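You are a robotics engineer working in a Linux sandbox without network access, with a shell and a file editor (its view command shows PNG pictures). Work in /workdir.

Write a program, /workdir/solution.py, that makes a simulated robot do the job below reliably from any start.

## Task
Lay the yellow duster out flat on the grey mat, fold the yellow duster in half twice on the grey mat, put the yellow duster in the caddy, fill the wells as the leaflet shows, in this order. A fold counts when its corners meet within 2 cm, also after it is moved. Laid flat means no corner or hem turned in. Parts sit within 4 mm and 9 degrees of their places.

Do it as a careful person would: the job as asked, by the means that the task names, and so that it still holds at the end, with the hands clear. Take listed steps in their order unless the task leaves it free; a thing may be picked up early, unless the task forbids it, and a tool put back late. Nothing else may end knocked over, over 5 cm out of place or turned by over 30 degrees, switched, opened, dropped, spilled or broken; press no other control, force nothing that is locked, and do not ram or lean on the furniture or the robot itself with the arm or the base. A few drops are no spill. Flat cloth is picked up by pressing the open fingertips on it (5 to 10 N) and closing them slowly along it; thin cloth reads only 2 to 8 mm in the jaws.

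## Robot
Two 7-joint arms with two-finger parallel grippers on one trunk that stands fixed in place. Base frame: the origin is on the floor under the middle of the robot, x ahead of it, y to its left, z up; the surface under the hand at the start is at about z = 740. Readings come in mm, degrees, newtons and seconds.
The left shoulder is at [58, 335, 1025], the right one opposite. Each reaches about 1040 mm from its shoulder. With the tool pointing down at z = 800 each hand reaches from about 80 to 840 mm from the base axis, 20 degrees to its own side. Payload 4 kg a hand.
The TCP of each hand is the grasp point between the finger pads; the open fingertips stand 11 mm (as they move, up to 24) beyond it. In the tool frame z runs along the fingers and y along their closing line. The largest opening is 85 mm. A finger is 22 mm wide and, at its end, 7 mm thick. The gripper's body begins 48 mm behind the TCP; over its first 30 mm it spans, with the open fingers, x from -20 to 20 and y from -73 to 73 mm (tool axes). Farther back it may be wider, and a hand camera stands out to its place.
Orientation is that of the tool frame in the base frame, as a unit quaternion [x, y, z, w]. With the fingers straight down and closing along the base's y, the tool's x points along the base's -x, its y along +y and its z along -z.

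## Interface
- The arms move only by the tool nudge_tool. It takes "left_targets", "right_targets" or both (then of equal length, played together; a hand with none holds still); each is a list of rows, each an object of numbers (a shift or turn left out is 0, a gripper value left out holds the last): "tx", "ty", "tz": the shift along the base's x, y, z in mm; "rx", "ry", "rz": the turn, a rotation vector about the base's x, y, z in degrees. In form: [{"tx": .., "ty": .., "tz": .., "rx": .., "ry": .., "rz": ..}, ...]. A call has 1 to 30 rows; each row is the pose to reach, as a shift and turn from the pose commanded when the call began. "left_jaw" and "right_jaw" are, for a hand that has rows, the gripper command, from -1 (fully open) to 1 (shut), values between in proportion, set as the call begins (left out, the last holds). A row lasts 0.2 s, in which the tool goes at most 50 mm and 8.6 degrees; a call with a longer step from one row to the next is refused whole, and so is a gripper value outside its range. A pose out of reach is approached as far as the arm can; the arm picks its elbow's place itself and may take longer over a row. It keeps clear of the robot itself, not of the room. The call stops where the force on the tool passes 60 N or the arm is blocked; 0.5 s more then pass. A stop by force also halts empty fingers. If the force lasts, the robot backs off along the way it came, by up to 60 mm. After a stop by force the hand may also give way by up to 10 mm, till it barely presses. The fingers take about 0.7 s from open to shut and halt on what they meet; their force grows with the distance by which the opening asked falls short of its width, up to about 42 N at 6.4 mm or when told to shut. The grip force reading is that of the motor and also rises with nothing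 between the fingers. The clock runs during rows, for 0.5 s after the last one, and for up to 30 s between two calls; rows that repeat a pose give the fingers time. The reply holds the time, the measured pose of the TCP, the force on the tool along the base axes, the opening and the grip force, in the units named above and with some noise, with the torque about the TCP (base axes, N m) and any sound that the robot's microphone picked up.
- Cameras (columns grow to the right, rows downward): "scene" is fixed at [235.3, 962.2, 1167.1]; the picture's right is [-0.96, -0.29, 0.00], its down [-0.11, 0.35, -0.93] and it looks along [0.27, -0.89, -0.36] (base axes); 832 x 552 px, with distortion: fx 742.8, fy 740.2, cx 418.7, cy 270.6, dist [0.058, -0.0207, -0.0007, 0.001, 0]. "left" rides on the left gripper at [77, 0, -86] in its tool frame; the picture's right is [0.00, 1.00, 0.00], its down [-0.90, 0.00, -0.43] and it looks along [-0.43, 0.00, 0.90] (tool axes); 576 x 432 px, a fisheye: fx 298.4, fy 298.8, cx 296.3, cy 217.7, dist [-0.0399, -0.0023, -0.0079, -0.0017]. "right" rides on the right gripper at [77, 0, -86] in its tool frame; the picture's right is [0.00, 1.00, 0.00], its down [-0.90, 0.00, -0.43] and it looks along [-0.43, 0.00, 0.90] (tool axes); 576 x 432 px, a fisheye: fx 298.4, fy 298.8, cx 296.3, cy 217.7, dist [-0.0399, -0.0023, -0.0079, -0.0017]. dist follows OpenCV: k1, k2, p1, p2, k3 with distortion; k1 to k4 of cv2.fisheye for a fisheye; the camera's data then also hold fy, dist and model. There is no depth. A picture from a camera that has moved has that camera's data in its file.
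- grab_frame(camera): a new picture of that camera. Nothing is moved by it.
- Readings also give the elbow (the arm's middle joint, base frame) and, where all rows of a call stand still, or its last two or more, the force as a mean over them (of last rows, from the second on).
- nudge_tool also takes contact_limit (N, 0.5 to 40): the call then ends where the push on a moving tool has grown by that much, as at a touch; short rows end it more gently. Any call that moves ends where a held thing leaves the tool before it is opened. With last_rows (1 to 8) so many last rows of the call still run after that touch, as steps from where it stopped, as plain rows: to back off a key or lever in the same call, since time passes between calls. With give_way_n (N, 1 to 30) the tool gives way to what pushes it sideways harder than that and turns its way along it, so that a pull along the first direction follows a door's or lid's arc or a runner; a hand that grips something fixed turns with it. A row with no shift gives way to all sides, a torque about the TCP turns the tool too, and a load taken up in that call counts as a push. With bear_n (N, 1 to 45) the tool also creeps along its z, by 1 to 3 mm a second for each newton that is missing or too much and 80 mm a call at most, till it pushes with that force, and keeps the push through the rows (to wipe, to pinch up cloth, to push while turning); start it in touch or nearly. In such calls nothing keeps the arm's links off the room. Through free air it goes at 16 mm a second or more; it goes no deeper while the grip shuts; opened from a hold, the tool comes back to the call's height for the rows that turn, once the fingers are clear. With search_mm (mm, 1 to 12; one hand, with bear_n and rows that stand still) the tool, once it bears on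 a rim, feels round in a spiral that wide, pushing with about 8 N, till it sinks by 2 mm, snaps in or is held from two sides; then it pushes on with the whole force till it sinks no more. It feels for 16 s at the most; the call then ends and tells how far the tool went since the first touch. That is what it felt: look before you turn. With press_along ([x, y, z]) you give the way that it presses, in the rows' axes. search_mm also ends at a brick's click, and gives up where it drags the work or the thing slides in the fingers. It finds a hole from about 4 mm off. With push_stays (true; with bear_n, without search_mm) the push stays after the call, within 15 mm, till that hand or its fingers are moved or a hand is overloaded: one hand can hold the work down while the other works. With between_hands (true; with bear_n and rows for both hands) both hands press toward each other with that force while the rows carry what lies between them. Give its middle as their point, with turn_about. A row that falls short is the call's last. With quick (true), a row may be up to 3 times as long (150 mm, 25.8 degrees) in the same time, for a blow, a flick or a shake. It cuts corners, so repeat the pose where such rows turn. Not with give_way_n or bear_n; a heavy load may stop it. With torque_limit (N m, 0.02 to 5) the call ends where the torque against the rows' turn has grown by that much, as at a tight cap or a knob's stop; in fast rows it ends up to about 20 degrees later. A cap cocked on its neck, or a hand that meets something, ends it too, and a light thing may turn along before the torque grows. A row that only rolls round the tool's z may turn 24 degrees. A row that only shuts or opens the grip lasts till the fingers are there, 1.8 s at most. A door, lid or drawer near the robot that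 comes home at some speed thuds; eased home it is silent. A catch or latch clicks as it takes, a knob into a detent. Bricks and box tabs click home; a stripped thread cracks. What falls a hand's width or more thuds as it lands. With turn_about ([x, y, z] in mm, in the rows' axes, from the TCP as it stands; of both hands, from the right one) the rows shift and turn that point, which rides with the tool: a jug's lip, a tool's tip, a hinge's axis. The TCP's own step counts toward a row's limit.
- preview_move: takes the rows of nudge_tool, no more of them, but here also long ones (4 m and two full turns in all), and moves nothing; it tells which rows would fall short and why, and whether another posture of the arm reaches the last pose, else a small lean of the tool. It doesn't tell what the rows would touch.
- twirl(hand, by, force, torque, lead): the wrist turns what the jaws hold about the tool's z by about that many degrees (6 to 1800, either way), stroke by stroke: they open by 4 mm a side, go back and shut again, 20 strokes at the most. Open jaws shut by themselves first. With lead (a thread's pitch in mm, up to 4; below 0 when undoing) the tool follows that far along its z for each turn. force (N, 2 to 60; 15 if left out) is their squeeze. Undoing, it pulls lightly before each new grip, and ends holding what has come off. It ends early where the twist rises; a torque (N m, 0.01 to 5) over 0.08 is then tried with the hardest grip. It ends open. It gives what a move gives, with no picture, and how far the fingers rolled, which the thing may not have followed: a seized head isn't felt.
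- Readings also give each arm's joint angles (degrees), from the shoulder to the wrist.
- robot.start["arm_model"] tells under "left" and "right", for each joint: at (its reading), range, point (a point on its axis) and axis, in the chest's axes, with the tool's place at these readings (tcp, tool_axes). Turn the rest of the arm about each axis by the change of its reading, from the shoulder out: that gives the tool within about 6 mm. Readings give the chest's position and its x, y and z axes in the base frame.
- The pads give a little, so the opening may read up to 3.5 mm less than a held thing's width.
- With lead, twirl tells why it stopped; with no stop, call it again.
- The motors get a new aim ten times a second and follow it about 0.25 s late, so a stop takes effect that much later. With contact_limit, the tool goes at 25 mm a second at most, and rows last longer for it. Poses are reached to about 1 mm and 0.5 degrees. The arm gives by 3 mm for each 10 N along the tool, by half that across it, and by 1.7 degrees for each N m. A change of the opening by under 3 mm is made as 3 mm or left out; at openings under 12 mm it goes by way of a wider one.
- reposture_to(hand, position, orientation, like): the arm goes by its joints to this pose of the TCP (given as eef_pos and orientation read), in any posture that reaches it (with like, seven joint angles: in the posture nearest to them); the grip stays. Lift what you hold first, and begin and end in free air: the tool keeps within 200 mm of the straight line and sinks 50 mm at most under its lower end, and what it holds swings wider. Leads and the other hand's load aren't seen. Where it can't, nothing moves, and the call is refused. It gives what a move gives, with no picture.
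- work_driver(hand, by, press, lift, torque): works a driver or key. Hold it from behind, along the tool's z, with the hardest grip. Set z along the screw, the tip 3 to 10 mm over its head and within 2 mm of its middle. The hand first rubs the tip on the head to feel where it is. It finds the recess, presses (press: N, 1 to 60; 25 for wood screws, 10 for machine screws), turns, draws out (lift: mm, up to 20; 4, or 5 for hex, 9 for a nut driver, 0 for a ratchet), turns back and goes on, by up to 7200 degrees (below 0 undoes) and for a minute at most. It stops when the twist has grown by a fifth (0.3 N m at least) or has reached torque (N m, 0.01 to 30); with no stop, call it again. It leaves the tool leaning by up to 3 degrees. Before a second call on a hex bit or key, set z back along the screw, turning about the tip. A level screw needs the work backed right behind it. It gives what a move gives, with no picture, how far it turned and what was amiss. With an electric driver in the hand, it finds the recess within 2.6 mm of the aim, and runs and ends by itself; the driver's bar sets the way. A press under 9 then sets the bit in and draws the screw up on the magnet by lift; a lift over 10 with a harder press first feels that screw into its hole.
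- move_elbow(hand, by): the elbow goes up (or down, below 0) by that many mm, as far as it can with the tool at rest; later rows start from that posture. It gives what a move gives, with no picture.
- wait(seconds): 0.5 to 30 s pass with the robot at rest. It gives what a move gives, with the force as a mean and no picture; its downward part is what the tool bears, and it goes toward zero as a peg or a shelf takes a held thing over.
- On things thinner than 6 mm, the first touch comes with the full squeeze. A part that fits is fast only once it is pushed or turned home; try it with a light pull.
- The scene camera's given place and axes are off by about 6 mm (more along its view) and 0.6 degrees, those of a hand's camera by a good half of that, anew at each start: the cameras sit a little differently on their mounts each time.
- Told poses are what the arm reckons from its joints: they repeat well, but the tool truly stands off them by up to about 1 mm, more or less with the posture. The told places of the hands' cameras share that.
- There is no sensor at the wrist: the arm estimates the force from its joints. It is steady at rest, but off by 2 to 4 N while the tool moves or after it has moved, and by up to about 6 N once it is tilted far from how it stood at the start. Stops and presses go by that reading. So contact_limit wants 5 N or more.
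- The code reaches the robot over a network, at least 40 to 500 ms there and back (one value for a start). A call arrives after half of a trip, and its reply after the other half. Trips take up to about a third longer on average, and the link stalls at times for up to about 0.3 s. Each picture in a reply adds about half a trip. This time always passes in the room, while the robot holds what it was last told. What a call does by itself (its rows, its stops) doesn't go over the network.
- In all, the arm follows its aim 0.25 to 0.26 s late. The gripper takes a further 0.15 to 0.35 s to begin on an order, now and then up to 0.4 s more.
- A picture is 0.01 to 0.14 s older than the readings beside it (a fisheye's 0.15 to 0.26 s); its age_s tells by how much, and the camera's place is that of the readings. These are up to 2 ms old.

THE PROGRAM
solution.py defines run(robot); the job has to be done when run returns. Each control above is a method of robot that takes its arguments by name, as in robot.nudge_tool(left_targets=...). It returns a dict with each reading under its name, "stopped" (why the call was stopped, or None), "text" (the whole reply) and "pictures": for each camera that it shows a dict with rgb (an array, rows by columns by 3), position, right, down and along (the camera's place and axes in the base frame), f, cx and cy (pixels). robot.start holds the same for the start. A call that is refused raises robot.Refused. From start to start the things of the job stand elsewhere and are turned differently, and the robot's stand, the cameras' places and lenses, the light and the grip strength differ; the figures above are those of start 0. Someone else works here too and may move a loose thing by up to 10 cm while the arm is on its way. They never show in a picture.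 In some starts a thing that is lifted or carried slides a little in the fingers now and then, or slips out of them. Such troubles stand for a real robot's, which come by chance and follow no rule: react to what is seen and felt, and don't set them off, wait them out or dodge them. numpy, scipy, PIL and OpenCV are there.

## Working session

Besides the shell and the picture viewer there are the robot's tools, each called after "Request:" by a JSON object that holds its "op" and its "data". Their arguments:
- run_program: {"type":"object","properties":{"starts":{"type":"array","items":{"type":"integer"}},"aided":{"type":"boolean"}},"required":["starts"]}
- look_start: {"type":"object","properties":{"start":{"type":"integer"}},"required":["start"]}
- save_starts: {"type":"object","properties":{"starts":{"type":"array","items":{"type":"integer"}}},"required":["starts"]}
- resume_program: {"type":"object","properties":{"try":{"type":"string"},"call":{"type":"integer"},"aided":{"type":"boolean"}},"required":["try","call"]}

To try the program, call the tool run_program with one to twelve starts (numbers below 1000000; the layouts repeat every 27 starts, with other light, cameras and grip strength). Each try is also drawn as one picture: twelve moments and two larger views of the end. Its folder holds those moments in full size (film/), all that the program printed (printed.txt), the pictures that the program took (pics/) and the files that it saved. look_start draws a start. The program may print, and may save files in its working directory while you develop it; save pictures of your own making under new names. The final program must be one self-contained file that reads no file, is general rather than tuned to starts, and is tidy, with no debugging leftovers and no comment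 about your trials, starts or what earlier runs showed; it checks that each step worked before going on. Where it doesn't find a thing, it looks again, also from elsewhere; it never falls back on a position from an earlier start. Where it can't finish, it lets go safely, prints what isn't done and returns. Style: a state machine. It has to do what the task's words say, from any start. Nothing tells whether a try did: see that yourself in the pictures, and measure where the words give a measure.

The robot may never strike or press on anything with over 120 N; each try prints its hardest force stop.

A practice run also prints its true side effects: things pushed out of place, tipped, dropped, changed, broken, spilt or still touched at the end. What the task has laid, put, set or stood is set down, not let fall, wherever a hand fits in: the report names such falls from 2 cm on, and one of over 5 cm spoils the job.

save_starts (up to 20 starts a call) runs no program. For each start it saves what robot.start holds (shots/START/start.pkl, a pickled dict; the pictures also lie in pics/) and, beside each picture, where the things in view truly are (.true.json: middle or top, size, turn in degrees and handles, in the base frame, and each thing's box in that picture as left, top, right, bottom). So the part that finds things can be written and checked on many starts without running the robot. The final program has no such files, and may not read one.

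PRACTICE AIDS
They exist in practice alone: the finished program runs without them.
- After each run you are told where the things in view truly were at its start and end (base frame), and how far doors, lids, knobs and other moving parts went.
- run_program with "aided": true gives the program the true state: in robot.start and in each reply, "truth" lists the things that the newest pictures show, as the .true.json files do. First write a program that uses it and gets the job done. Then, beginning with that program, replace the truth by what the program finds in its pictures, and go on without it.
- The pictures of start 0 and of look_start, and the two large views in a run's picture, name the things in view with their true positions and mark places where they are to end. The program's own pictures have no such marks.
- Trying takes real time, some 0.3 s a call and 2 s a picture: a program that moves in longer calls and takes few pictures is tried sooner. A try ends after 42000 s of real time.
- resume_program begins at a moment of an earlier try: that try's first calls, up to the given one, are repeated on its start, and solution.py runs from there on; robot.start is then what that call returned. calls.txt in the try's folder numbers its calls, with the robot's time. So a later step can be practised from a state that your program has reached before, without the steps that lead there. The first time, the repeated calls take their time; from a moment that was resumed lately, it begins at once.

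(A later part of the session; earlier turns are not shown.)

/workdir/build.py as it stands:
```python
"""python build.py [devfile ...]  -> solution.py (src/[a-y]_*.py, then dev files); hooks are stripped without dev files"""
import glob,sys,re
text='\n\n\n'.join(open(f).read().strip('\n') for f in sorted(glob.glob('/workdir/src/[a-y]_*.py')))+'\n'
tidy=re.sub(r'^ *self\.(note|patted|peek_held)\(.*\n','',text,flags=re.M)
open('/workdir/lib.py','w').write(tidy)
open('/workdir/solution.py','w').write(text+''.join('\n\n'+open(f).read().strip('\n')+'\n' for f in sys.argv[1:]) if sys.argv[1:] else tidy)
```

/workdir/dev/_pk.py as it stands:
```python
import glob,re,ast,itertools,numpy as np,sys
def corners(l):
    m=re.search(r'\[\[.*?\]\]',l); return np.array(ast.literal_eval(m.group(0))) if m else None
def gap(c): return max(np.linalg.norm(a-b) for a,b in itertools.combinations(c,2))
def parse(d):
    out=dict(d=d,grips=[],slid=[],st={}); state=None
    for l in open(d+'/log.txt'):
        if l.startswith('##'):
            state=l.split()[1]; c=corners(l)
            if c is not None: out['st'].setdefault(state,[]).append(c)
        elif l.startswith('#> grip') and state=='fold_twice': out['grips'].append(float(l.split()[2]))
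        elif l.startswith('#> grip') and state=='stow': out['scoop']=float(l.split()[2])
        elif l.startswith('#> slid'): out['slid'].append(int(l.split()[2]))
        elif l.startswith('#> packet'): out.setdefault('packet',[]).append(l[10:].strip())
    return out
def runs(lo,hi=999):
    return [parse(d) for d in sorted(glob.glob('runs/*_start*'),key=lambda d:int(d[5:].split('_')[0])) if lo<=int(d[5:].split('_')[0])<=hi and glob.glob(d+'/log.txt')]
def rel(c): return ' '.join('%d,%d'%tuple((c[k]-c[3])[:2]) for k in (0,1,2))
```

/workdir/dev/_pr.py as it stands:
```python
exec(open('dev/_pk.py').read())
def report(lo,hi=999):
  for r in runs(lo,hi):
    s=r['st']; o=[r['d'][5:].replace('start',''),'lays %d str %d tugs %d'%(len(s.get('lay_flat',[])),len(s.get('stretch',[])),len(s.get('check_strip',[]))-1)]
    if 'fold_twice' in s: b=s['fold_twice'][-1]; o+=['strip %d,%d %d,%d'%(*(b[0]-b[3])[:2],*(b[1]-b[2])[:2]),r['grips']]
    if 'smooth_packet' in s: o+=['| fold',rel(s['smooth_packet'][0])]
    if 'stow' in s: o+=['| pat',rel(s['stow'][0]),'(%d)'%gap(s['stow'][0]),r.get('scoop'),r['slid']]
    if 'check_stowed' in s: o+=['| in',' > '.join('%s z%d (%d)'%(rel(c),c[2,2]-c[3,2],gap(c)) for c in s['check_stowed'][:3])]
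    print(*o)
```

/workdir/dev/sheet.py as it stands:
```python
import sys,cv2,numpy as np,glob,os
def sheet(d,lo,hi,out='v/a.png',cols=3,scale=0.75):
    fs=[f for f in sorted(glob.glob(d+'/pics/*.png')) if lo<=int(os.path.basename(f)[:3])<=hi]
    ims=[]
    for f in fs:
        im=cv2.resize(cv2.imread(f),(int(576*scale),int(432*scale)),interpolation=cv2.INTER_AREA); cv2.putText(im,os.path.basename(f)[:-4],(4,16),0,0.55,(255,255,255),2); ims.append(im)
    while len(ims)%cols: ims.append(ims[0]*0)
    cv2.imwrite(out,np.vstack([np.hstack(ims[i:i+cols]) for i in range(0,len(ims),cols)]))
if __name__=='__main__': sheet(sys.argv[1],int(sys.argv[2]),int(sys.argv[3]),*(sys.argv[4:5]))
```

Request:
{"op": "run_program", "data": {"starts": [746,747,748,749,750,751,752,753,754,755,756,757], "aided": true}}

```text
start 746: the program ran to its end; ended at 358 s after 189 calls; force stops 0; side effects: none; picture: runs/127_start746/film.png
truly, at the start (base frame, mm): yellow duster middle [662.0, -500.0, 741.0], its own corners [[869.0, -579.0, 741.0], [741.0, -304.0, 742.0], [465.0, -428.0, 741.0], [604.0, -600.0, 746.0]], 100% lying open; grey mat top [495.0, -170.0, 744.0], turned -88.0 degrees; caddy top [431.0, 170.0, 746.0], turned -90.0 degrees; caddy middle [480.0, 170.0, 755.0], turned -90.0 degrees; silver paint bottle middle [516.0, 360.0, 783.0], turned -82.0 degrees; gold paint bottle middle [576.0, 432.0, 783.0], turned -82.0 degrees; black paint bottle middle [488.0, 415.0, 783.0], turned 65.0 degrees; white glue bottle middle [672.0, 373.0, 757.0], turned -59.0 degrees; red paint dauber middle [415.0, 364.0, 776.0], turned -47.0 degrees; blue paint dauber middle [368.0, 405.0, 776.0], turned -82.0 degrees; green paint dauber middle [338.0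, 359.0, 776.0], turned -118.0 degrees; orange paint dauber middle [382.0, 318.0, 776.0], turned -78.0 degrees; grey mat middle [495.0, -170.0, 742.0], turned -88.0 degrees; bottle board middle [477.0, 387.0, 743.0], turned -82.0 degrees; caddy leaflet middle [803.0, 181.0, 873.0], turned -88.0 degrees
truly, at the end (base frame, mm): yellow duster middle [431.0, 175.0, 749.0], its own corners [[500.0, 96.0, 747.0], [505.0, 105.0, 749.0], [505.0, 108.0, 755.0], [496.0, 106.0, 747.0]], 26% lying open; grey mat top [496.0, -170.0, 744.0], turned -88.0 degrees; caddy top [431.0, 170.0, 746.0], turned -90.0 degrees; caddy middle [480.0, 170.0, 755.0], turned -90.0 degrees; silver paint bottle middle [516.0, 360.0, 783.0], turned -82.0 degrees; gold paint bottle middle [576.0, 432.0, 783.0], turned -82.0 degrees; black paint bottle middle [488.0, 415.0, 783.0], turned 65.0 degrees; white glue bottle middle [672.0, 373.0, 757.0], turned -59.0 degrees; red paint dauber middle [415.0, 364.0, 776.0], turned -47.0 degrees; blue paint dauber middle [368.0, 405.0, 776.0], turned -82.0 degrees; green paint dauber middle [338.0, 359.0, 776.0], turned -118.0 degrees; orange paint dauber middle [382.0, 318.0, 776.0], turned -78.0 degrees; bottle board middle [477.0, 387.0, 743.0], turned -82.0 degrees; caddy leaflet middle [803.0, 181.0, 873.0], turned -88.0 degrees; grey mat middle [496.0, -170.0, 742.0], turned -88.0 degrees

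start 747: the program ran to its end; ended at 363 s after 195 calls; force stops 0; side effects: none; picture: runs/127_start747/film.png
truly, at the start (base frame, mm): yellow duster middle [759.0, -410.0, 741.0], its own corners [[964.0, -493.0, 741.0], [844.0, -215.0, 742.0], [564.0, -330.0, 741.0], [687.0, -599.0, 760.0]], 100% lying open; grey mat top [533.0, -101.0, 744.0], turned -90.0 degrees; caddy top [504.0, 211.0, 746.0], turned -87.0 degrees; caddy middle [553.0, 214.0, 755.0], turned -87.0 degrees; silver paint bottle middle [551.0, 393.0, 783.0], turned -1.0 degrees; gold paint bottle middle [638.0, 469.0, 783.0], turned 8.0 degrees; black paint bottle middle [491.0, 468.0, 783.0], turned 94.0 degrees; white glue bottle middle [620.0, 376.0, 792.0], turned -90.0 degrees; red paint dauber middle [536.0, 447.0, 776.0], turned -110.0 degrees; blue paint dauber middle [431.0, 436.0, 776.0], turned -72.0 degrees; green paint dauber middle [697.0, 368.0, 751.0], turned 93.0 degrees; orange paint dauber middle [379.0, 495.0, 770.0], turned -16.0 degrees; bottle board middle [515.0, 409.0, 743.0], turned -90.0 degrees; grey mat middle [533.0, -101.0, 742.0], turned -90.0 degrees; caddy leaflet middle [853.0, 270.0, 873.0], turned -92.0 degrees
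truly, at the end (base frame, mm): yellow duster middle [503.0, 210.0, 751.0], its own corners [[575.0, 129.0, 747.0], [559.0, 152.0, 759.0], [574.0, 154.0, 760.0], [571.0, 141.0, 747.0]], 26% lying open; grey mat top [533.0, -101.0, 744.0], turned -90.0 degrees; caddy top [504.0, 211.0, 746.0], turned -87.0 degrees; caddy middle [553.0, 214.0, 755.0], turned -87.0 degrees; silver paint bottle middle [551.0, 393.0, 783.0], turned -1.0 degrees; gold paint bottle middle [638.0, 469.0, 783.0], turned 8.0 degrees; black paint bottle middle [491.0, 468.0, 783.0], turned 94.0 degrees; white glue bottle middle [620.0, 376.0, 792.0], turned -90.0 degrees; red paint dauber middle [536.0, 447.0, 776.0], turned -110.0 degrees; blue paint dauber middle [431.0, 436.0, 776.0], turned -72.0 degrees; green paint dauber middle [697.0, 368.0, 751.0], turned 93.0 degrees; orange paint dauber middle [379.0, 495.0, 770.0], turned -16.0 degrees; bottle board middle [515.0, 409.0, 743.0], turned -90.0 degrees; caddy leaflet middle [853.0, 270.0, 873.0], turned -92.0 degrees; grey mat middle [533.0, -101.0, 742.0], turned -90.0 degrees

start 748: the program ran to its end; ended at 354 s after 189 calls; force stops 0; side effects: none; picture: runs/127_start748/film.png
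truly, at the start (base frame, mm): yellow duster middle [697.0, -361.0, 740.0], its own corners [[893.0, -461.0, 741.0], [796.0, -174.0, 742.0], [508.0, -271.0, 741.0], [620.0, -462.0, 753.0]], 99% lying open; grey mat top [545.0, -10.0, 744.0], turned -91.0 degrees; caddy top [478.0, 308.0, 746.0], turned -91.0 degrees; caddy middle [527.0, 307.0, 755.0], turned -91.0 degrees; silver paint bottle middle [575.0, 460.0, 783.0], turned -141.0 degrees; gold paint bottle middle [688.0, 628.0, 755.0], turned -18.0 degrees; black paint bottle middle [490.0, 525.0, 783.0], turned 73.0 degrees; white glue bottle middle [737.0, 480.0, 757.0], turned 93.0 degrees; red paint dauber middle [538.0, 433.0, 751.0], turned 64.0 degrees; blue paint dauber middle [425.0, 527.0, 776.0], turned -22.0 degrees; green paint dauber middle [632.0, 546.0, 776.0], turned -180.0 degrees; orange paint dauber middle [345.0, 501.0, 751.0], turned -89.0 degrees; grey mat middle [545.0, -10.0, 742.0], turned -91.0 degrees; bottle board middle [530.0, 520.0, 743.0], turned -90.0 degrees
truly, at the end (base frame, mm): yellow duster middle [478.0, 313.0, 749.0], its own corners [[546.0, 232.0, 747.0], [547.0, 237.0, 748.0], [545.0, 242.0, 755.0], [540.0, 240.0, 747.0]], 26% lying open; grey mat top [545.0, -10.0, 744.0], turned -91.0 degrees; caddy top [478.0, 308.0, 746.0], turned -91.0 degrees; caddy middle [527.0, 307.0, 755.0], turned -91.0 degrees; silver paint bottle middle [575.0, 460.0, 783.0], turned -141.0 degrees; gold paint bottle middle [688.0, 628.0, 755.0], turned -18.0 degrees; black paint bottle middle [490.0, 525.0, 783.0], turned 73.0 degrees; white glue bottle middle [737.0, 480.0, 757.0], turned 93.0 degrees; red paint dauber middle [538.0, 433.0, 751.0], turned 64.0 degrees; blue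 paint dauber middle [425.0, 527.0, 776.0], turned -22.0 degrees; green paint dauber middle [632.0, 546.0, 776.0], turned -180.0 degrees; orange paint dauber middle [345.0, 501.0, 751.0], turned -89.0 degrees; bottle board middle [530.0, 520.0, 743.0], turned -90.0 degrees; caddy leaflet middle [866.0, 366.0, 873.0], turned -96.0 degrees; grey mat middle [545.0, -10.0, 742.0], turned -91.0 degrees

start 749: the program ran to its end; ended at 391 s after 204 calls; force stops 0; side effects: none; picture: runs/127_start749/film.png
truly, at the start (base frame, mm): yellow duster middle [712.0, -327.0, 741.0], its own corners [[922.0, -394.0, 741.0], [782.0, -126.0, 742.0], [511.0, -264.0, 741.0], [663.0, -499.0, 749.0]], 100% lying open; grey mat top [543.0, 10.0, 744.0], turned -92.0 degrees; caddy top [481.0, 320.0, 746.0], turned -90.0 degrees; caddy middle [530.0, 320.0, 755.0], turned -90.0 degrees; silver paint bottle middle [534.0, 457.0, 783.0], turned 175.0 degrees; gold paint bottle middle [418.0, 488.0, 783.0], turned 33.0 degrees; black paint bottle middle [659.0, 534.0, 783.0], turned -180.0 degrees; white glue bottle middle [492.0, 560.0, 792.0], turned 50.0 degrees; red paint dauber middle [406.0, 539.0, 776.0], turned 17.0 degrees; blue paint dauber middle [545.0, 505.0, 776.0], turned -4.0 degrees; green paint dauber middle [491.0, 435.0, 772.0], turned 12.0 degrees; orange paint dauber middle [651.0, 580.0, 776.0], turned 179.0 degrees; grey mat middle [543.0, 10.0, 742.0], turned -92.0 degrees; bottle board middle [523.0, 515.0, 743.0], turned -90.0 degrees; caddy leaflet middle [873.0, 274.0, 873.0], turned -96.0 degrees
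truly, at the end (base frame, mm): yellow duster middle [480.0, 323.0, 749.0], its own corners [[547.0, 242.0, 749.0], [551.0, 249.0, 750.0], [549.0, 252.0, 755.0], [546.0, 250.0, 748.0]], 27% lying open; grey mat top [543.0, 10.0, 744.0], turned -92.0 degrees; caddy top [481.0, 320.0, 746.0], turned -90.0 degrees; caddy middle [530.0, 320.0, 755.0], turned -90.0 degrees; silver paint bottle middle [534.0, 457.0, 783.0], turned 175.0 degrees; gold paint bottle middle [418.0, 489.0, 783.0], turned 33.0 degrees; black paint bottle middle [659.0, 534.0, 783.0], turned -180.0 degrees; white glue bottle middle [492.0, 560.0, 792.0], turned 50.0 degrees; red paint dauber middle [406.0, 540.0, 776.0], turned 17.0 degrees; blue paint dauber middle [545.0, 505.0, 776.0], turned -4.0 degrees; green paint dauber middle [491.0, 434.0, 772.0], turned 17.0 degrees; orange paint dauber middle [651.0, 580.0, 776.0], turned 179.0 degrees; bottle board middle [523.0, 515.0, 743.0], turned -90.0 degrees; caddy leaflet middle [873.0, 274.0, 873.0], turned -96.0 degrees; grey mat middle [543.0, 10.0, 742.0], turned -92.0 degrees

start 750: the program ran to its end; ended at 364 s after 198 calls; force stops 0; side effects: none; picture: runs/127_start750/film.png
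truly, at the start (base frame, mm): yellow duster middle [807.0, -435.0, 741.0], its own corners [[990.0, -553.0, 741.0], [924.0, -257.0, 742.0], [629.0, -328.0, 741.0], [709.0, -598.0, 719.0]], 100% lying open; grey mat top [588.0, -125.0, 744.0], turned -89.0 degrees; caddy top [518.0, 210.0, 746.0], turned -88.0 degrees; caddy middle [567.0, 211.0, 755.0], turned -88.0 degrees; silver paint bottle middle [618.0, 361.0, 783.0], turned -133.0 degrees; gold paint bottle middle [736.0, 431.0, 777.0], turned 92.0 degrees; black paint bottle middle [607.0, 417.0, 783.0], turned -161.0 degrees; white glue bottle middle [710.0, 378.0, 792.0], turned -159.0 degrees; red paint dauber middle [569.0, 523.0, 751.0], turned 3.0 degrees; blue paint dauber middle [564.0, 462.0, 776.0], turned -2.0 degrees; green paint dauber middle [445.0, 383.0, 776.0], turned 34.0 degrees; orange paint dauber middle [490.0, 330.0, 768.0], turned -102.0 degrees; grey mat middle [588.0, -125.0, 742.0], turned -89.0 degrees; bottle board middle [568.0, 420.0, 743.0], turned -90.0 degrees
truly, at the end (base frame, mm): yellow duster middle [517.0, 214.0, 749.0], its own corners [[590.0, 137.0, 748.0], [590.0, 141.0, 749.0], [590.0, 148.0, 755.0], [586.0, 146.0, 747.0]], 26% lying open; grey mat top [588.0, -125.0, 744.0], turned -89.0 degrees; caddy top [518.0, 210.0, 746.0], turned -88.0 degrees; caddy middle [567.0, 211.0, 755.0], turned -88.0 degrees; silver paint bottle middle [618.0, 361.0, 783.0], turned -133.0 degrees; gold paint bottle middle [736.0, 431.0, 777.0], turned 92.0 degrees; black paint bottle middle [607.0, 417.0, 783.0], turned -161.0 degrees; white glue bottle middle [710.0, 378.0, 792.0], turned -159.0 degrees; red paint dauber middle [569.0, 523.0, 751.0], turned 3.0 degrees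; blue paint dauber middle [564.0, 462.0, 776.0], turned -2.0 degrees; green paint dauber middle [445.0, 383.0, 776.0], turned 34.0 degrees; orange paint dauber middle [490.0, 330.0, 768.0], turned -102.0 degrees; bottle board middle [568.0, 420.0, 743.0], turned -90.0 degrees; grey mat middle [588.0, -125.0, 742.0], turned -89.0 degrees; caddy leaflet middle [917.0, 253.0, 873.0], turned -97.0 degrees

start 751: the program ran to its end; ended at 426 s after 190 calls; force stops 0; side effects: none; picture: runs/127_start751/film.png
truly, at the start (base frame, mm): yellow duster middle [771.0, -455.0, 740.0], its own corners [[966.0, -560.0, 741.0], [877.0, -271.0, 742.0], [585.0, -356.0, 741.0], [685.0, -599.0, 763.0]], 100% lying open; grey mat top [595.0, -124.0, 744.0], turned -86.0 degrees; caddy top [528.0, 214.0, 746.0], turned -88.0 degrees; caddy middle [577.0, 216.0, 755.0], turned -88.0 degrees; silver paint bottle middle [631.0, 457.0, 783.0], turned 150.0 degrees; gold paint bottle middle [711.0, 434.0, 783.0], turned -167.0 degrees; black paint bottle middle [493.0, 527.0, 755.0], turned 178.0 degrees; white glue bottle middle [606.0, 376.0, 792.0], turned 28.0 degrees; red paint dauber middle [496.0, 361.0, 776.0], turned 30.0 degrees; blue paint dauber middle [699.0, 525.0, 751.0], turned 178.0 degrees; green paint dauber middle [453.0, 441.0, 776.0], turned 150.0 degrees; orange paint dauber middle [720.0, 377.0, 776.0], turned -115.0 degrees; grey mat middle [595.0, -124.0, 742.0], turned -86.0 degrees; bottle board middle [587.0, 419.0, 743.0], turned -88.0 degrees
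truly, at the end (base frame, mm): yellow duster middle [526.0, 219.0, 749.0], its own corners [[597.0, 139.0, 747.0], [596.0, 150.0, 749.0], [595.0, 150.0, 756.0], [594.0, 151.0, 747.0]], 27% lying open; grey mat top [595.0, -125.0, 744.0], turned -86.0 degrees; caddy top [528.0, 214.0, 746.0], turned -88.0 degrees; caddy middle [577.0, 216.0, 755.0], turned -88.0 degrees; silver paint bottle middle [631.0, 457.0, 783.0], turned 150.0 degrees; gold paint bottle middle [711.0, 434.0, 783.0], turned -167.0 degrees; black paint bottle middle [493.0, 527.0, 755.0], turned 178.0 degrees; white glue bottle middle [606.0, 376.0, 792.0], turned 28.0 degrees; red paint dauber middle [496.0, 361.0, 776.0], turned 30.0 degrees; blue paint dauber middle [699.0, 525.0, 751.0], turned 178.0 degrees; green paint dauber middle [453.0, 441.0, 776.0], turned 150.0 degrees; orange paint dauber middle [720.0, 377.0, 776.0], turned -115.0 degrees; bottle board middle [587.0, 419.0, 743.0], turned -88.0 degrees; caddy leaflet middle [917.0, 267.0, 873.0], turned -95.0 degrees; grey mat middle [595.0, -125.0, 742.0], turned -86.0 degrees

start 752: the program ran to its end; ended at 358 s after 191 calls; force stops 0; side effects: none; picture: runs/127_start752/film.png
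truly, at the start (base frame, mm): yellow duster middle [632.0, -336.0, 740.0], its own corners [[802.0, -477.0, 741.0], [772.0, -176.0, 742.0], [470.0, -201.0, 741.0], [502.0, -495.0, 728.0]], 100% lying open; grey mat top [445.0, 0.0, 744.0], turned -89.0 degrees; caddy top [367.0, 320.0, 746.0], turned -94.0 degrees; caddy middle [416.0, 316.0, 755.0], turned -94.0 degrees; silver paint bottle middle [545.0, 493.0, 783.0], turned 55.0 degrees; gold paint bottle middle [580.0, 569.0, 783.0], turned 25.0 degrees; black paint bottle middle [492.0, 583.0, 783.0], turned 63.0 degrees; white glue bottle middle [335.0, 591.0, 792.0], turned -34.0 degrees; red paint dauber middle [499.0, 516.0, 776.0], turned -180.0 degrees; blue paint dauber middle [430.0, 622.0, 751.0], turned 176.0 degrees; green paint dauber middle [397.0, 551.0, 776.0], turned 179.0 degrees; orange paint dauber middle [272.0, 530.0, 770.0], turned -174.0 degrees; bottle board middle [438.0, 525.0, 743.0], turned -95.0 degrees; grey mat middle [445.0, 0.0, 742.0], turned -89.0 degrees; caddy leaflet middle [766.0, 309.0, 873.0], turned -94.0 degrees; red painting t-shirt middle [669.0, 887.0, 772.0], its own corners (two of the hem, then the upper outer ends) [[664.0, 966.0, 741.0], [673.0, 894.0, 741.0], [571.0, 838.0, 741.0], [746.0, 942.0, 741.0]], the middle of its top edge [647.0, 804.0, 745.0], 21% lying open
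truly, at the end (base frame, mm): yellow duster middle [367.0, 323.0, 749.0], its own corners [[426.0, 237.0, 747.0], [435.0, 246.0, 748.0], [434.0, 250.0, 755.0], [428.0, 246.0, 747.0]], 27% lying open; grey mat top [445.0, 0.0, 744.0], turned -89.0 degrees; caddy top [367.0, 320.0, 746.0], turned -94.0 degrees; caddy middle [416.0, 316.0, 755.0], turned -94.0 degrees; silver paint bottle middle [545.0, 493.0, 783.0], turned 55.0 degrees; gold paint bottle middle [580.0, 569.0, 783.0], turned 25.0 degrees; black paint bottle middle [492.0, 583.0, 783.0], turned 63.0 degrees; white glue bottle middle [335.0, 591.0, 792.0], turned -34.0 degrees; red paint dauber middle [499.0, 516.0, 776.0], turned -180.0 degrees; blue paint dauber middle [430.0, 622.0, 751.0], turned 176.0 degrees; green paint dauber middle [397.0, 551.0, 776.0], turned 179.0 degrees; orange paint dauber middle [272.0, 530.0, 770.0], turned -174.0 degrees; bottle board middle [438.0, 525.0, 743.0], turned -95.0 degrees; caddy leaflet middle [766.0, 309.0, 873.0], turned -94.0 degrees; grey mat middle [445.0, 0.0, 742.0], turned -89.0 degrees

start 753: the program ran to its end; ended at 414 s after 205 calls; force stops 0; side effects: none; picture: runs/127_start753/film.png
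truly, at the start (base frame, mm): yellow duster middle [580.0, -332.0, 741.0], its own corners [[796.0, -380.0, 741.0], [632.0, -127.0, 746.0], [374.0, -287.0, 741.0], [537.0, -499.0, 769.0]], 100% lying open; grey mat top [502.0, 2.0, 744.0], turned -89.0 degrees; caddy top [447.0, 313.0, 746.0], turned -92.0 degrees; caddy middle [496.0, 312.0, 755.0], turned -92.0 degrees; silver paint bottle middle [402.0, 533.0, 783.0], turned 97.0 degrees; gold paint bottle middle [596.0, 593.0, 783.0], turned -41.0 degrees; black paint bottle middle [432.0, 487.0, 783.0], turned 25.0 degrees; white glue bottle middle [382.0, 659.0, 757.0], turned -165.0 degrees; red paint dauber middle [590.0, 451.0, 770.0], turned 144.0 degrees; blue paint dauber middle [456.0, 627.0, 751.0], turned 12.0 degrees; green paint dauber middle [504.0, 441.0, 751.0], turned -144.0 degrees; orange paint dauber middle [477.0, 514.0, 776.0], turned 53.0 degrees; grey mat middle [502.0, 2.0, 742.0], turned -89.0 degrees; bottle board middle [510.0, 541.0, 743.0], turned -78.0 degrees; caddy leaflet middle [816.0, 351.0, 873.0], turned -88.0 degrees
truly, at the end (base frame, mm): yellow duster middle [447.0, 322.0, 749.0], its own corners [[510.0, 237.0, 747.0], [518.0, 249.0, 749.0], [516.0, 251.0, 753.0], [509.0, 247.0, 747.0]], 27% lying open; grey mat top [502.0, 1.0, 744.0], turned -89.0 degrees; caddy top [447.0, 313.0, 746.0], turned -92.0 degrees; caddy middle [496.0, 312.0, 755.0], turned -92.0 degrees; silver paint bottle middle [402.0, 533.0, 783.0], turned 97.0 degrees; gold paint bottle middle [596.0, 593.0, 783.0], turned -41.0 degrees; black paint bottle middle [432.0, 487.0, 783.0], turned 25.0 degrees; white glue bottle middle [382.0, 659.0, 757.0], turned -165.0 degrees; red paint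 dauber middle [590.0, 451.0, 770.0], turned 144.0 degrees; blue paint dauber middle [456.0, 627.0, 751.0], turned 12.0 degrees; green paint dauber middle [504.0, 441.0, 751.0], turned -144.0 degrees; orange paint dauber middle [477.0, 514.0, 776.0], turned 53.0 degrees; bottle board middle [510.0, 541.0, 743.0], turned -78.0 degrees; caddy leaflet middle [816.0, 351.0, 873.0], turned -88.0 degrees; grey mat middle [502.0, 1.0, 742.0], turned -89.0 degrees

start 754: the program ran to its end; ended at 390 s after 198 calls; force stops 0; side effects: none; picture: runs/127_start754/film.png
truly, at the start (base frame, mm): yellow duster middle [707.0, -308.0, 741.0], its own corners [[928.0, -333.0, 741.0], [737.0, -97.0, 743.0], [498.0, -284.0, 741.0], [687.0, -499.0, 765.0]], 100% lying open; grey mat top [545.0, 0.0, 744.0], turned -91.0 degrees; caddy top [473.0, 314.0, 746.0], turned -92.0 degrees; caddy middle [521.0, 312.0, 755.0], turned -92.0 degrees; silver paint bottle middle [568.0, 494.0, 783.0], turned -87.0 degrees; gold paint bottle middle [720.0, 540.0, 755.0], turned 92.0 degrees; black paint bottle middle [570.0, 546.0, 783.0], turned -2.0 degrees; white glue bottle middle [646.0, 474.0, 792.0], turned -123.0 degrees; red paint dauber middle [464.0, 620.0, 751.0], turned -176.0 degrees; blue paint dauber middle [372.0, 488.0, 770.0], turned 78.0 degrees; green paint dauber middle [480.0, 433.0, 768.0], turned 178.0 degrees; orange paint dauber middle [645.0, 626.0, 751.0], turned -176.0 degrees; bottle board middle [531.0, 524.0, 743.0], turned -87.0 degrees; grey mat middle [545.0, 0.0, 742.0], turned -91.0 degrees
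truly, at the end (base frame, mm): yellow duster middle [473.0, 321.0, 749.0], its own corners [[542.0, 239.0, 748.0], [536.0, 246.0, 751.0], [534.0, 247.0, 759.0], [537.0, 246.0, 747.0]], 27% lying open; grey mat top [545.0, 0.0, 744.0], turned -91.0 degrees; caddy top [473.0, 314.0, 746.0], turned -92.0 degrees; caddy middle [521.0, 312.0, 755.0], turned -92.0 degrees; silver paint bottle middle [568.0, 494.0, 783.0], turned -87.0 degrees; gold paint bottle middle [720.0, 540.0, 755.0], turned 92.0 degrees; black paint bottle middle [570.0, 546.0, 783.0], turned -2.0 degrees; white glue bottle middle [646.0, 474.0, 792.0], turned -123.0 degrees; red paint dauber middle [464.0, 620.0, 751.0], turned -176.0 degrees; blue paint dauber middle [372.0, 488.0, 770.0], turned 78.0 degrees; green paint dauber middle [478.0, 433.0, 768.0], turned 176.0 degrees; orange paint dauber middle [645.0, 626.0, 751.0], turned -176.0 degrees; bottle board middle [531.0, 524.0, 743.0], turned -87.0 degrees; caddy leaflet middle [850.0, 280.0, 873.0], turned -89.0 degrees; grey mat middle [545.0, 0.0, 742.0], turned -91.0 degrees

start 755: the program ran to its end; ended at 367 s after 199 calls; force stops 0; side effects: none; picture: runs/127_start755/film.png
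truly, at the start (base frame, mm): yellow duster middle [759.0, -429.0, 741.0], its own corners [[909.0, -593.0, 740.0], [921.0, -291.0, 742.0], [618.0, -273.0, 745.0], [606.0, -575.0, 741.0]], 100% lying open; grey mat top [544.0, -117.0, 744.0], turned -92.0 degrees; caddy top [467.0, 214.0, 746.0], turned -93.0 degrees; caddy middle [516.0, 212.0, 755.0], turned -93.0 degrees; silver paint bottle middle [574.0, 425.0, 783.0], turned 177.0 degrees; gold paint bottle middle [643.0, 483.0, 783.0], turned 122.0 degrees; black paint bottle middle [526.0, 419.0, 783.0], turned 74.0 degrees; white glue bottle middle [647.0, 400.0, 792.0], turned -121.0 degrees; red paint dauber middle [443.0, 483.0, 776.0], turned -163.0 degrees; blue paint dauber middle [548.0, 344.0, 751.0], turned -176.0 degrees; green paint dauber middle [390.0, 426.0, 776.0], turned -105.0 degrees; orange paint dauber middle [547.0, 488.0, 776.0], turned 114.0 degrees; grey mat middle [544.0, -117.0, 742.0], turned -92.0 degrees; bottle board middle [514.0, 439.0, 743.0], turned -88.0 degrees
truly, at the end (base frame, mm): yellow duster middle [467.0, 219.0, 749.0], its own corners [[531.0, 135.0, 748.0], [533.0, 145.0, 748.0], [532.0, 145.0, 756.0], [529.0, 142.0, 747.0]], 26% lying open; grey mat top [544.0, -117.0, 744.0], turned -91.0 degrees; caddy top [467.0, 214.0, 746.0], turned -93.0 degrees; caddy middle [516.0, 212.0, 755.0], turned -93.0 degrees; silver paint bottle middle [574.0, 425.0, 783.0], turned 177.0 degrees; gold paint bottle middle [643.0, 483.0, 783.0], turned 122.0 degrees; black paint bottle middle [526.0, 419.0, 783.0], turned 74.0 degrees; white glue bottle middle [647.0, 400.0, 792.0], turned -121.0 degrees; red paint dauber middle [443.0, 483.0, 776.0], turned -163.0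 degrees; blue paint dauber middle [548.0, 344.0, 751.0], turned -176.0 degrees; green paint dauber middle [390.0, 426.0, 776.0], turned -105.0 degrees; orange paint dauber middle [547.0, 489.0, 776.0], turned 114.0 degrees; bottle board middle [514.0, 439.0, 743.0], turned -88.0 degrees; grey mat middle [544.0, -117.0, 742.0], turned -91.0 degrees; caddy leaflet middle [869.0, 203.0, 873.0], turned -91.0 degrees

start 756: the program ran to its end; ended at 426 s after 205 calls; force stops 0; side effects: none; picture: runs/127_start756/film.png
truly, at the start (base frame, mm): yellow duster middle [739.0, -464.0, 741.0], its own corners [[927.0, -582.0, 741.0], [858.0, -287.0, 742.0], [562.0, -350.0, 744.0], [630.0, -644.0, 738.0]], 100% lying open; grey mat top [545.0, -169.0, 744.0], turned -91.0 degrees; caddy top [466.0, 158.0, 746.0], turned -89.0 degrees; caddy middle [515.0, 159.0, 755.0], turned -89.0 degrees; silver paint bottle middle [384.0, 324.0, 783.0], turned 54.0 degrees; gold paint bottle middle [563.0, 388.0, 783.0], turned -92.0 degrees; black paint bottle middle [565.0, 322.0, 783.0], turned 179.0 degrees; white glue bottle middle [426.0, 380.0, 792.0], turned -155.0 degrees; red paint dauber middle [505.0, 299.0, 776.0], turned -138.0 degrees; blue paint dauber middle [513.0, 457.0, 751.0], turned 176.0 degrees; green paint dauber middle [411.0, 445.0, 770.0], turned -172.0 degrees; orange paint dauber middle [483.0, 378.0, 776.0], turned -108.0 degrees; grey mat middle [545.0, -169.0, 742.0], turned -91.0 degrees; bottle board middle [523.0, 361.0, 743.0], turned -93.0 degrees
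truly, at the end (base frame, mm): yellow duster middle [465.0, 161.0, 750.0], its own corners [[537.0, 83.0, 748.0], [537.0, 90.0, 748.0], [534.0, 91.0, 756.0], [530.0, 89.0, 747.0]], 27% lying open; grey mat top [545.0, -169.0, 744.0], turned -91.0 degrees; caddy top [466.0, 158.0, 746.0], turned -89.0 degrees; caddy middle [515.0, 159.0, 755.0], turned -89.0 degrees; silver paint bottle middle [384.0, 324.0, 783.0], turned 54.0 degrees; gold paint bottle middle [563.0, 388.0, 783.0], turned -92.0 degrees; black paint bottle middle [565.0, 322.0, 783.0], turned 179.0 degrees; white glue bottle middle [426.0, 380.0, 792.0], turned -155.0 degrees; red paint dauber middle [505.0, 299.0, 776.0], turned -138.0 degrees; blue paint dauber middle [513.0, 457.0, 751.0], turned 176.0 degrees; green paint dauber middle [411.0, 445.0, 770.0], turned -172.0 degrees; orange paint dauber middle [483.0, 378.0, 776.0], turned -108.0 degrees; bottle board middle [523.0, 361.0, 743.0], turned -93.0 degrees; grey mat middle [545.0, -169.0, 742.0], turned -91.0 degrees; caddy leaflet middle [871.0, 126.0, 873.0], turned -99.0 degrees

start 757: the program ran to its end; ended at 383 s after 184 calls; force stops 0; side effects: none; picture: runs/127_start757/film.png
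truly, at the start (base frame, mm): yellow duster middle [610.0, -315.0, 741.0], its own corners [[812.0, -406.0, 741.0], [704.0, -124.0, 742.0], [419.0, -227.0, 741.0], [527.0, -496.0, 724.0]], 100% lying open; grey mat top [445.0, -8.0, 744.0], turned -94.0 degrees; caddy top [381.0, 320.0, 746.0], turned -90.0 degrees; caddy middle [430.0, 320.0, 755.0], turned -90.0 degrees; silver paint bottle middle [367.0, 637.0, 755.0], turned 178.0 degrees; gold paint bottle middle [548.0, 549.0, 783.0], turned -95.0 degrees; black paint bottle middle [460.0, 585.0, 783.0], turned 9.0 degrees; white glue bottle middle [543.0, 485.0, 792.0], turned -95.0 degrees; red paint dauber middle [366.0, 445.0, 766.0], turned -9.0 degrees; blue paint dauber middle [396.0, 503.0, 776.0], turned 39.0 degrees; green paint dauber middle [268.0, 599.0, 751.0], turned 86.0 degrees; orange paint dauber middle [386.0, 562.0, 776.0], turned -119.0 degrees; grey mat middle [445.0, -8.0, 742.0], turned -94.0 degrees; bottle board middle [441.0, 526.0, 743.0], turned -95.0 degrees; caddy leaflet middle [762.0, 305.0, 873.0], turned -89.0 degrees
truly, at the end (base frame, mm): yellow duster middle [382.0, 327.0, 751.0], its own corners [[454.0, 251.0, 748.0], [446.0, 248.0, 748.0], [453.0, 257.0, 755.0], [448.0, 257.0, 747.0]], 26% lying open; grey mat top [445.0, -9.0, 744.0], turned -93.0 degrees; caddy top [381.0, 320.0, 746.0], turned -90.0 degrees; caddy middle [430.0, 320.0, 755.0], turned -90.0 degrees; silver paint bottle middle [367.0, 637.0, 755.0], turned 178.0 degrees; gold paint bottle middle [548.0, 549.0, 783.0], turned -95.0 degrees; black paint bottle middle [460.0, 585.0, 783.0], turned 9.0 degrees; white glue bottle middle [543.0, 485.0, 792.0], turned -95.0 degrees; red paint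 dauber middle [366.0, 445.0, 766.0], turned -9.0 degrees; blue paint dauber middle [396.0, 503.0, 776.0], turned 39.0 degrees; green paint dauber middle [268.0, 599.0, 751.0], turned 86.0 degrees; orange paint dauber middle [386.0, 562.0, 776.0], turned -119.0 degrees; bottle board middle [441.0, 526.0, 743.0], turned -95.0 degrees; caddy leaflet middle [762.0, 305.0, 873.0], turned -89.0 degrees; grey mat middle [445.0, -9.0, 742.0], turned -93.0 degrees
```

```bash
cd /workdir; python build.py; python -c "exec(open('dev/_pr.py').read()); report(127)"; grep -h "^#> crease\|^!!" runs/127_*/log.txt | tr '\n' ';'; grep "^##\|^#>" runs/127_start747/log.txt | tail -14 | cut -c1-150
```

```text
127_750 lays 1 str 2 tugs 1 strip 0,-10 -1,1 [3.6] | fold 1,-13 0,-13 4,-1 | pat 1,-14 1,-15 3,-6 (15) 2.4 [4, 3] | in 4,-9 4,-4 5,5 z7 (15) > 4,-9 4,-5 4,2 z8 (13)
127_748 lays 1 str 2 tugs 1 strip 2,-10 1,-1 [3.5] | fold 3,-13 4,-10 4,1 | pat 3,-14 4,-13 3,-6 (14) 2.4 [4, 4] | in 7,-8 7,-3 6,4 z10 (15) > 7,-8 7,-3 5,2 z8 (12)
127_754 lays 1 str 2 tugs 1 strip 3,-7 2,-3 [3.6] | fold 4,-8 -2,-3 -3,3 | pat 3,-9 -3,-4 -5,-2 (15) 2.5 [0, 0] | in 5,-7 0,2 -1,5 z14 (19) > 5,-7 -1,0 -3,1 z12 (15)
127_747 lays 1 str 2 tugs 1 strip 0,-7 0,-4 [2.7] | fold 3,-8 -21,20 -6,27 | pat 3,-8 -19,19 -5,22 (36) 2.4 [25, 14] | in 5,-10 -14,20 3,28 z20 (42) > 4,-12 -12,11 3,13 z13 (30)
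127_752 lays 1 str 2 tugs 1 strip -6,-12 0,-4 [4.0] | fold -5,-16 2,-6 2,4 | pat -5,-16 2,-6 2,0 (20) 2.1 [10, 9] | in -2,-9 7,0 7,7 z11 (21) > -2,-9 7,0 6,4 z8 (17)
127_751 lays 1 str 2 tugs 1 strip -3,-14 1,-5 [3.1] | fold -1,-17 0,-11 -1,-4 | pat -1,-19 0,-13 -1,-11 (19) 2.3 [8, 8] | in 2,-13 2,-2 1,0 z12 (17) > 2,-13 1,-2 0,-2 z9 (14)
127_746 lays 1 str 2 tugs 1 strip -3,-12 0,-5 [3.5] | fold -1,-17 5,-7 5,1 | pat -1,-18 5,-9 5,-3 (18) 2.0 [8, 6] | in 5,-10 9,0 11,5 z9 (18) > 4,-10 9,-1 10,2 z8 (15)
127_756 lays 1 str 2 tugs 1 strip 3,-8 2,-4 [7.3] | fold 5,-10 6,-5 4,5 | pat 5,-11 6,-7 4,-2 (13) 2.1 [3, 3] | in 8,-6 8,1 5,5 z11 (15) > 7,-6 7,1 4,2 z9 (11)
127_753 lays 1 str 2 tugs 1 strip -5,-11 -1,-5 [3.7] | fold -2,-16 5,-3 4,3 | pat -2,-17 5,-5 3,-3 (17) 2.5 [9, 9] | in 1,-10 9,4 8,7 z9 (20) > 1,-10 9,2 7,4 z6 (16)
127_757 lays 1 str 2 tugs 1 strip 1,-3 -2,-4 [3.2] | fold 2,-5 -6,-8 -1,7 | pat 2,-5 -5,-16 1,-2 (17) 2.4 [8, 13] | in 6,-5 -1,-5 4,6 z12 (15) > 6,-5 -2,-9 4,0 z8 (12)
127_749 lays 1 str 2 tugs 2 strip -2,-13 1,-3 [4.0] | fold -1,-15 2,-6 1,3 | pat -1,-15 2,-7 0,-2 (17) 2.1 [6, 6] | in 1,-8 5,-1 3,5 z9 (15) > 1,-8 5,-1 3,2 z7 (11)
127_755 lays 1 str 2 tugs 1 strip -4,-8 0,-5 [3.6] | fold -1,-11 1,-3 1,3 | pat -2,-11 1,-6 0,-4 (14) 2.4 [5, 4] | in 2,-6 5,5 4,7 z13 (17) > 2,-7 4,3 3,3 z9 (12)
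#> crease [ 4.5 -7.5] 2.0 2.0;#> crease [ 3.5 -7. ] 2.0 2.0;#> crease [ 6.5 -5. ] 2.1 2.1;#> crease [ 5.5 -5.5] 2.1 2.1;#> crease [ 4.5 -5.5] 2.1 2.1;#> crease [ 1.5 -6. ] 2.1 2.1;#> crease [ 2.5 -7. ] 2.1 2.1;#> crease [ 5.5 -5. ] 1.9 1.9;#> crease [ 4.5 -6. ] 2.2 2.2;#> crease [ 5. -8.] 2.1 2.1;#> crease [14. -6.] 2.1 2.1;#> crease [ 7.5 -5. ] 2.0 2.0;## fold_twice 126 [[-3, -153, 1], [1, 146, 5], [1, 150, 1], [-3, -146, 1]] top 13 open 0.52
#> grip 2.7 0.0
## smooth_packet 151 [[1, -155, 2], [-23, -127, 28], [-8, -120, 32], [-2, -147, 1]] top 32 open 0.26
#> packet [152. 152.] -3
## stow 164 [[1, -155, 2], [-21, -128, 13], [-7, -125, 20], [-2, -147, 1]] top 28 open 0.26
#> packet [152. 152.] -3
#> grip 2.4
## check_stowed 185 [[43, 232, 3], [24, 262, 18], [41, 270, 23], [38, 242, 3]] top 29 open 0.26
#> stowed [152. 165.] [-4.  3.  8.] [83. 83.]
#> slid 25
## check_stowed 193 [[42, 230, 3], [26, 253, 15], [41, 255, 16], [38, 242, 3]] top 27 open 0.26
#> stowed [150. 159.] [-4. -3.  8.] [82. 86.]
#> slid 14
## end 195 [[42, 230, 3], [26, 253, 15], [41, 255, 16], [38, 242, 3]] top 27 open 0.26
```

```bash
cd /workdir; awk '/^## fold_twice/{p=1} /^## stow/{p=0} p' runs/127_start747/log.txt | sed 's/ q\[[^]]*\]//g' | cut -c1-150 | sed -n '7,45p'; ls runs/127_start747/pics | grep png | tail -9 | tr '\n' ' '; python dev/sheet.py runs/127_start747 165 300
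```

```text
132 nudge t246 l p[447, 32, 768] F[0, 0, 1] w50.0 g0  
133 nudge t247 l p[447, 31, 766] F[0, 0, 6] w50.3 g1  
134 nudge t249 l p[448, 32, 767] F[-1, 5, 6] w43.2 g4  
135 nudge t250 l p[448, 27, 768] F[0, 6, 8] w34.3 g3  
136 nudge t252 l p[448, 25, 769] F[-1, 7, 8] w25.5 g4  
137 nudge t253 l p[448, 20, 769] F[0, 6, 7] w20.1 g2  
138 nudge t254 l p[447, 16, 769] F[-1, 5, 8] w10.5 g2  
139 nudge t260 l p[448, 10, 769] F[1, 4, 6] w3.1 g8  
140 nudge t261 l p[447, 9, 769] F[1, 2, 1] w3.1 g7  
141 nudge t262 l p[448, 8, 773] F[0, 1, 0] w3.1 g8  
142 nudge t263 l p[447, 8, 773] F[0, 0, 0] w4.4 g0  
143 nudge t264 l p[447, 8, 773] F[0, 0, 0] w2.7 g31  
144 look left [[-4, -153, 1], [-21, 141, 6], [-17, 149, 7], [-2, -147, 1]] top 27 open 0.48
#> grip 2.7 0.0
145 nudge t265 r p[511, -201, 797] F[1, 0, 0] w0.0 g26  
146 nudge t268 r p[533, -453, 993] F[0, 0, 0] w0.0 g26  
147 nudge t275 l p[448, -188, 819] F[0, 1, 1] w2.7 g32  
148 nudge t276 l p[449, -206, 798] F[0, 1, 1] w2.7 g31  
149 nudge t277 l p[449, -209, 798] F[-1, 0, 2] w43.5 g0  
150 nudge t280 l p[448, -262, 798] F[0, 1, 0] w43.5 g0  
151 nudge t282 l p[448, -260, 908] F[2, 1, 0] w43.5 g0  
## smooth_packet 151 [[1, -155, 2], [-23, -127, 28], [-8, -120, 32], [-2, -147, 1]] top 32 open 0.26
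152 nudge t284 r p[452, -391, 985] F[1, 0, 0] w0.0 g26  
153 nudge t288 l p[443, -144, 1026] F[1, 0, 0] w3.1 g0  
154 look left [[1, -155, 2], [-23, -127, 28], [-8, -120, 32], [-2, -147, 1]] top 32 open 0.26
#> packet [152. 152.] -3
155 nudge t291 l p[453, 189, 984] F[1, -1, 1] w3.1 g0  
156 nudge t293 r p[519, -242, 805] F[0, -2, -1] w0.0 g25  
157 nudge t294 r p[519, -242, 778] F[0, 0, -1] w0.0 g26  
158 nudge t296 r p[519, -241, 770] F[-1, -1, 5] w0.0 g26  
159 nudge t297 r p[519, -242, 798] F[-1, -1, -2] w0.0 g26  
160 nudge t300 r p[509, -226, 805] F[-1, 0, 0] w0.0 g25  
161 nudge t301 r p[508, -225, 777] F[0, 0, 1] w0.0 g26  
162 nudge t303 r p[508, -225, 772] F[-1, 0, 5] w0.0 g26  
163 nudge t304 r p[509, -231, 771] F[-1, 2, 6] w0.0 g26  
164 nudge t305 r p[508, -233, 798] F[0, -1, -2] w0.0 g26  
153_left.png 154_right.png 174_left.png 185_left.png 200_left.png 202_left.png 204_left.png 222_left.png 231_left.png 
```

View /workdir/v/a.png

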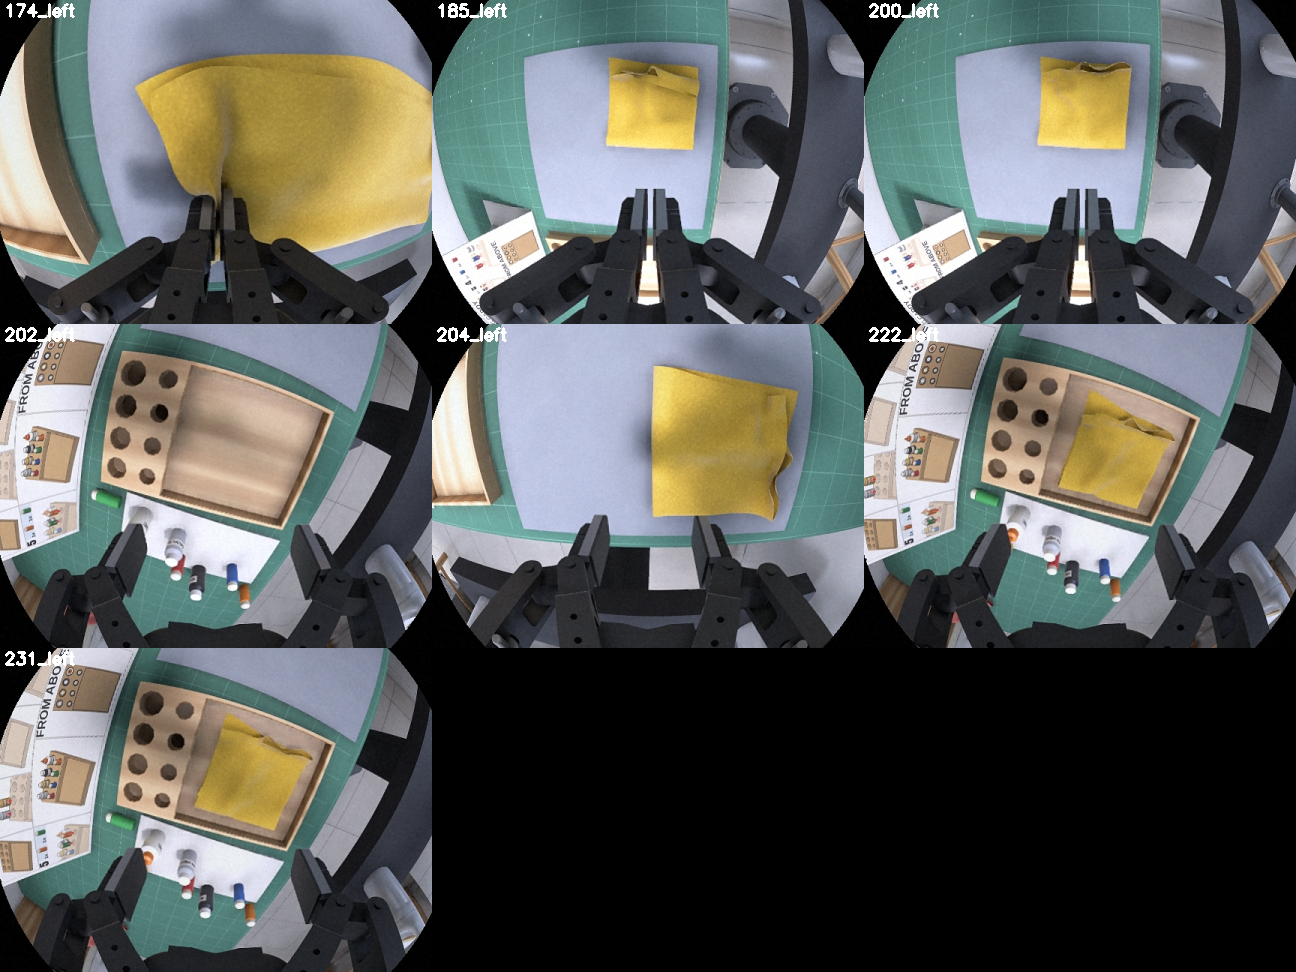

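```bash
cd /workdir; cat dev/resume.py dev/t6.py; grep -n "" runs/127_start747/calls.txt | sed -n '176,186p' | cut -c1-160
```

```text
# resume harness: FROM = run number; then(job) gives the first state
def run(robot):
    global JOB
    n=int(os.getcwd().split('start')[-1]); s=pickle.load(open(f'/workdir/runs/{FROM}_start{n}/state.pkl','rb'))
    spy=Spy(robot); first=pickle.load(open('/workdir/shots/0/start.pkl','rb'))
    spy.start={'arm_model':first['arm_model'],'chest position':first['chest position'],**robot.start,'pictures':first['pictures']}
    JOB=job=Job(spy); job.mat=Frame(*s['mat'])
    for h,(mount,gains) in s['cameras'].items(): job.rig.cameras[h].mount,job.rig.cameras[h].gains=mount,gains
    if 'left_eef_pos' not in robot.start: job.rig.call('wait',seconds=0.5)
    job.survey=lambda: then(job)
    job.run(); log('## end',job.rig.robot.n,rel())
FROM='121'
MOST_SETBACKS=0
def then(job):
    rig,mat=job.rig,job.mat
    n=int(os.getcwd().split('start')[-1]); d=f'/workdir/runs/{FROM}_start{n}'
    import re
    seg=[s for s in open(d+'/log.txt').read().split('\n## ') if s.startswith('check_strip')]
    seg=[s for s in seg if '#> strip' in s][-1]
    views=[]
    for k in [int(x) for x in re.findall(r'(\d+) look left',seg)][:-1]:
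        e=pickle.load(open(f'{d}/view{k:03d}l.pkl','rb')); p=dict(e['picture']); p['rgb']=cv2.imdecode(p['rgb'],1); views.append(View(p,rig.cameras[LEFT],e['pose'],e['opening']))
    job.duster=Patch(views,mat,(-300,300),(-300,300)); job.folds=1; job.flat=True
    fly,pin,sweep=rig.fly,rig.pin,rig.sweep_edge
    def first_fly(*a,**k): rig.fly=fly
    def first_sweep(*a,**k): rig.sweep_edge=later
    def later(*a,**k):
        rig.look(LEFT); sweep(*a,**k); rig.look(LEFT)
    rig.fly=first_fly; rig.pin=lambda *a: None; rig.sweep_edge=first_sweep
    return job.fold_twice
Job.finish=lambda self: None
Job.stow=lambda self: (self.see_packet(), None)[1]
176:176 329.1 s nudge_tool
177:177 330.2 s nudge_tool
178:178 331.7 s nudge_tool
179:179 332.6 s nudge_tool
180:180 333.8 s nudge_tool
181:181 335.3 s nudge_tool
182:182 341.0 s nudge_tool
183:183 343.6 s nudge_tool
184:184 345.1 s nudge_tool
185:185 347.6 s nudge_tool
186:186 350.6 s nudge_tool
```

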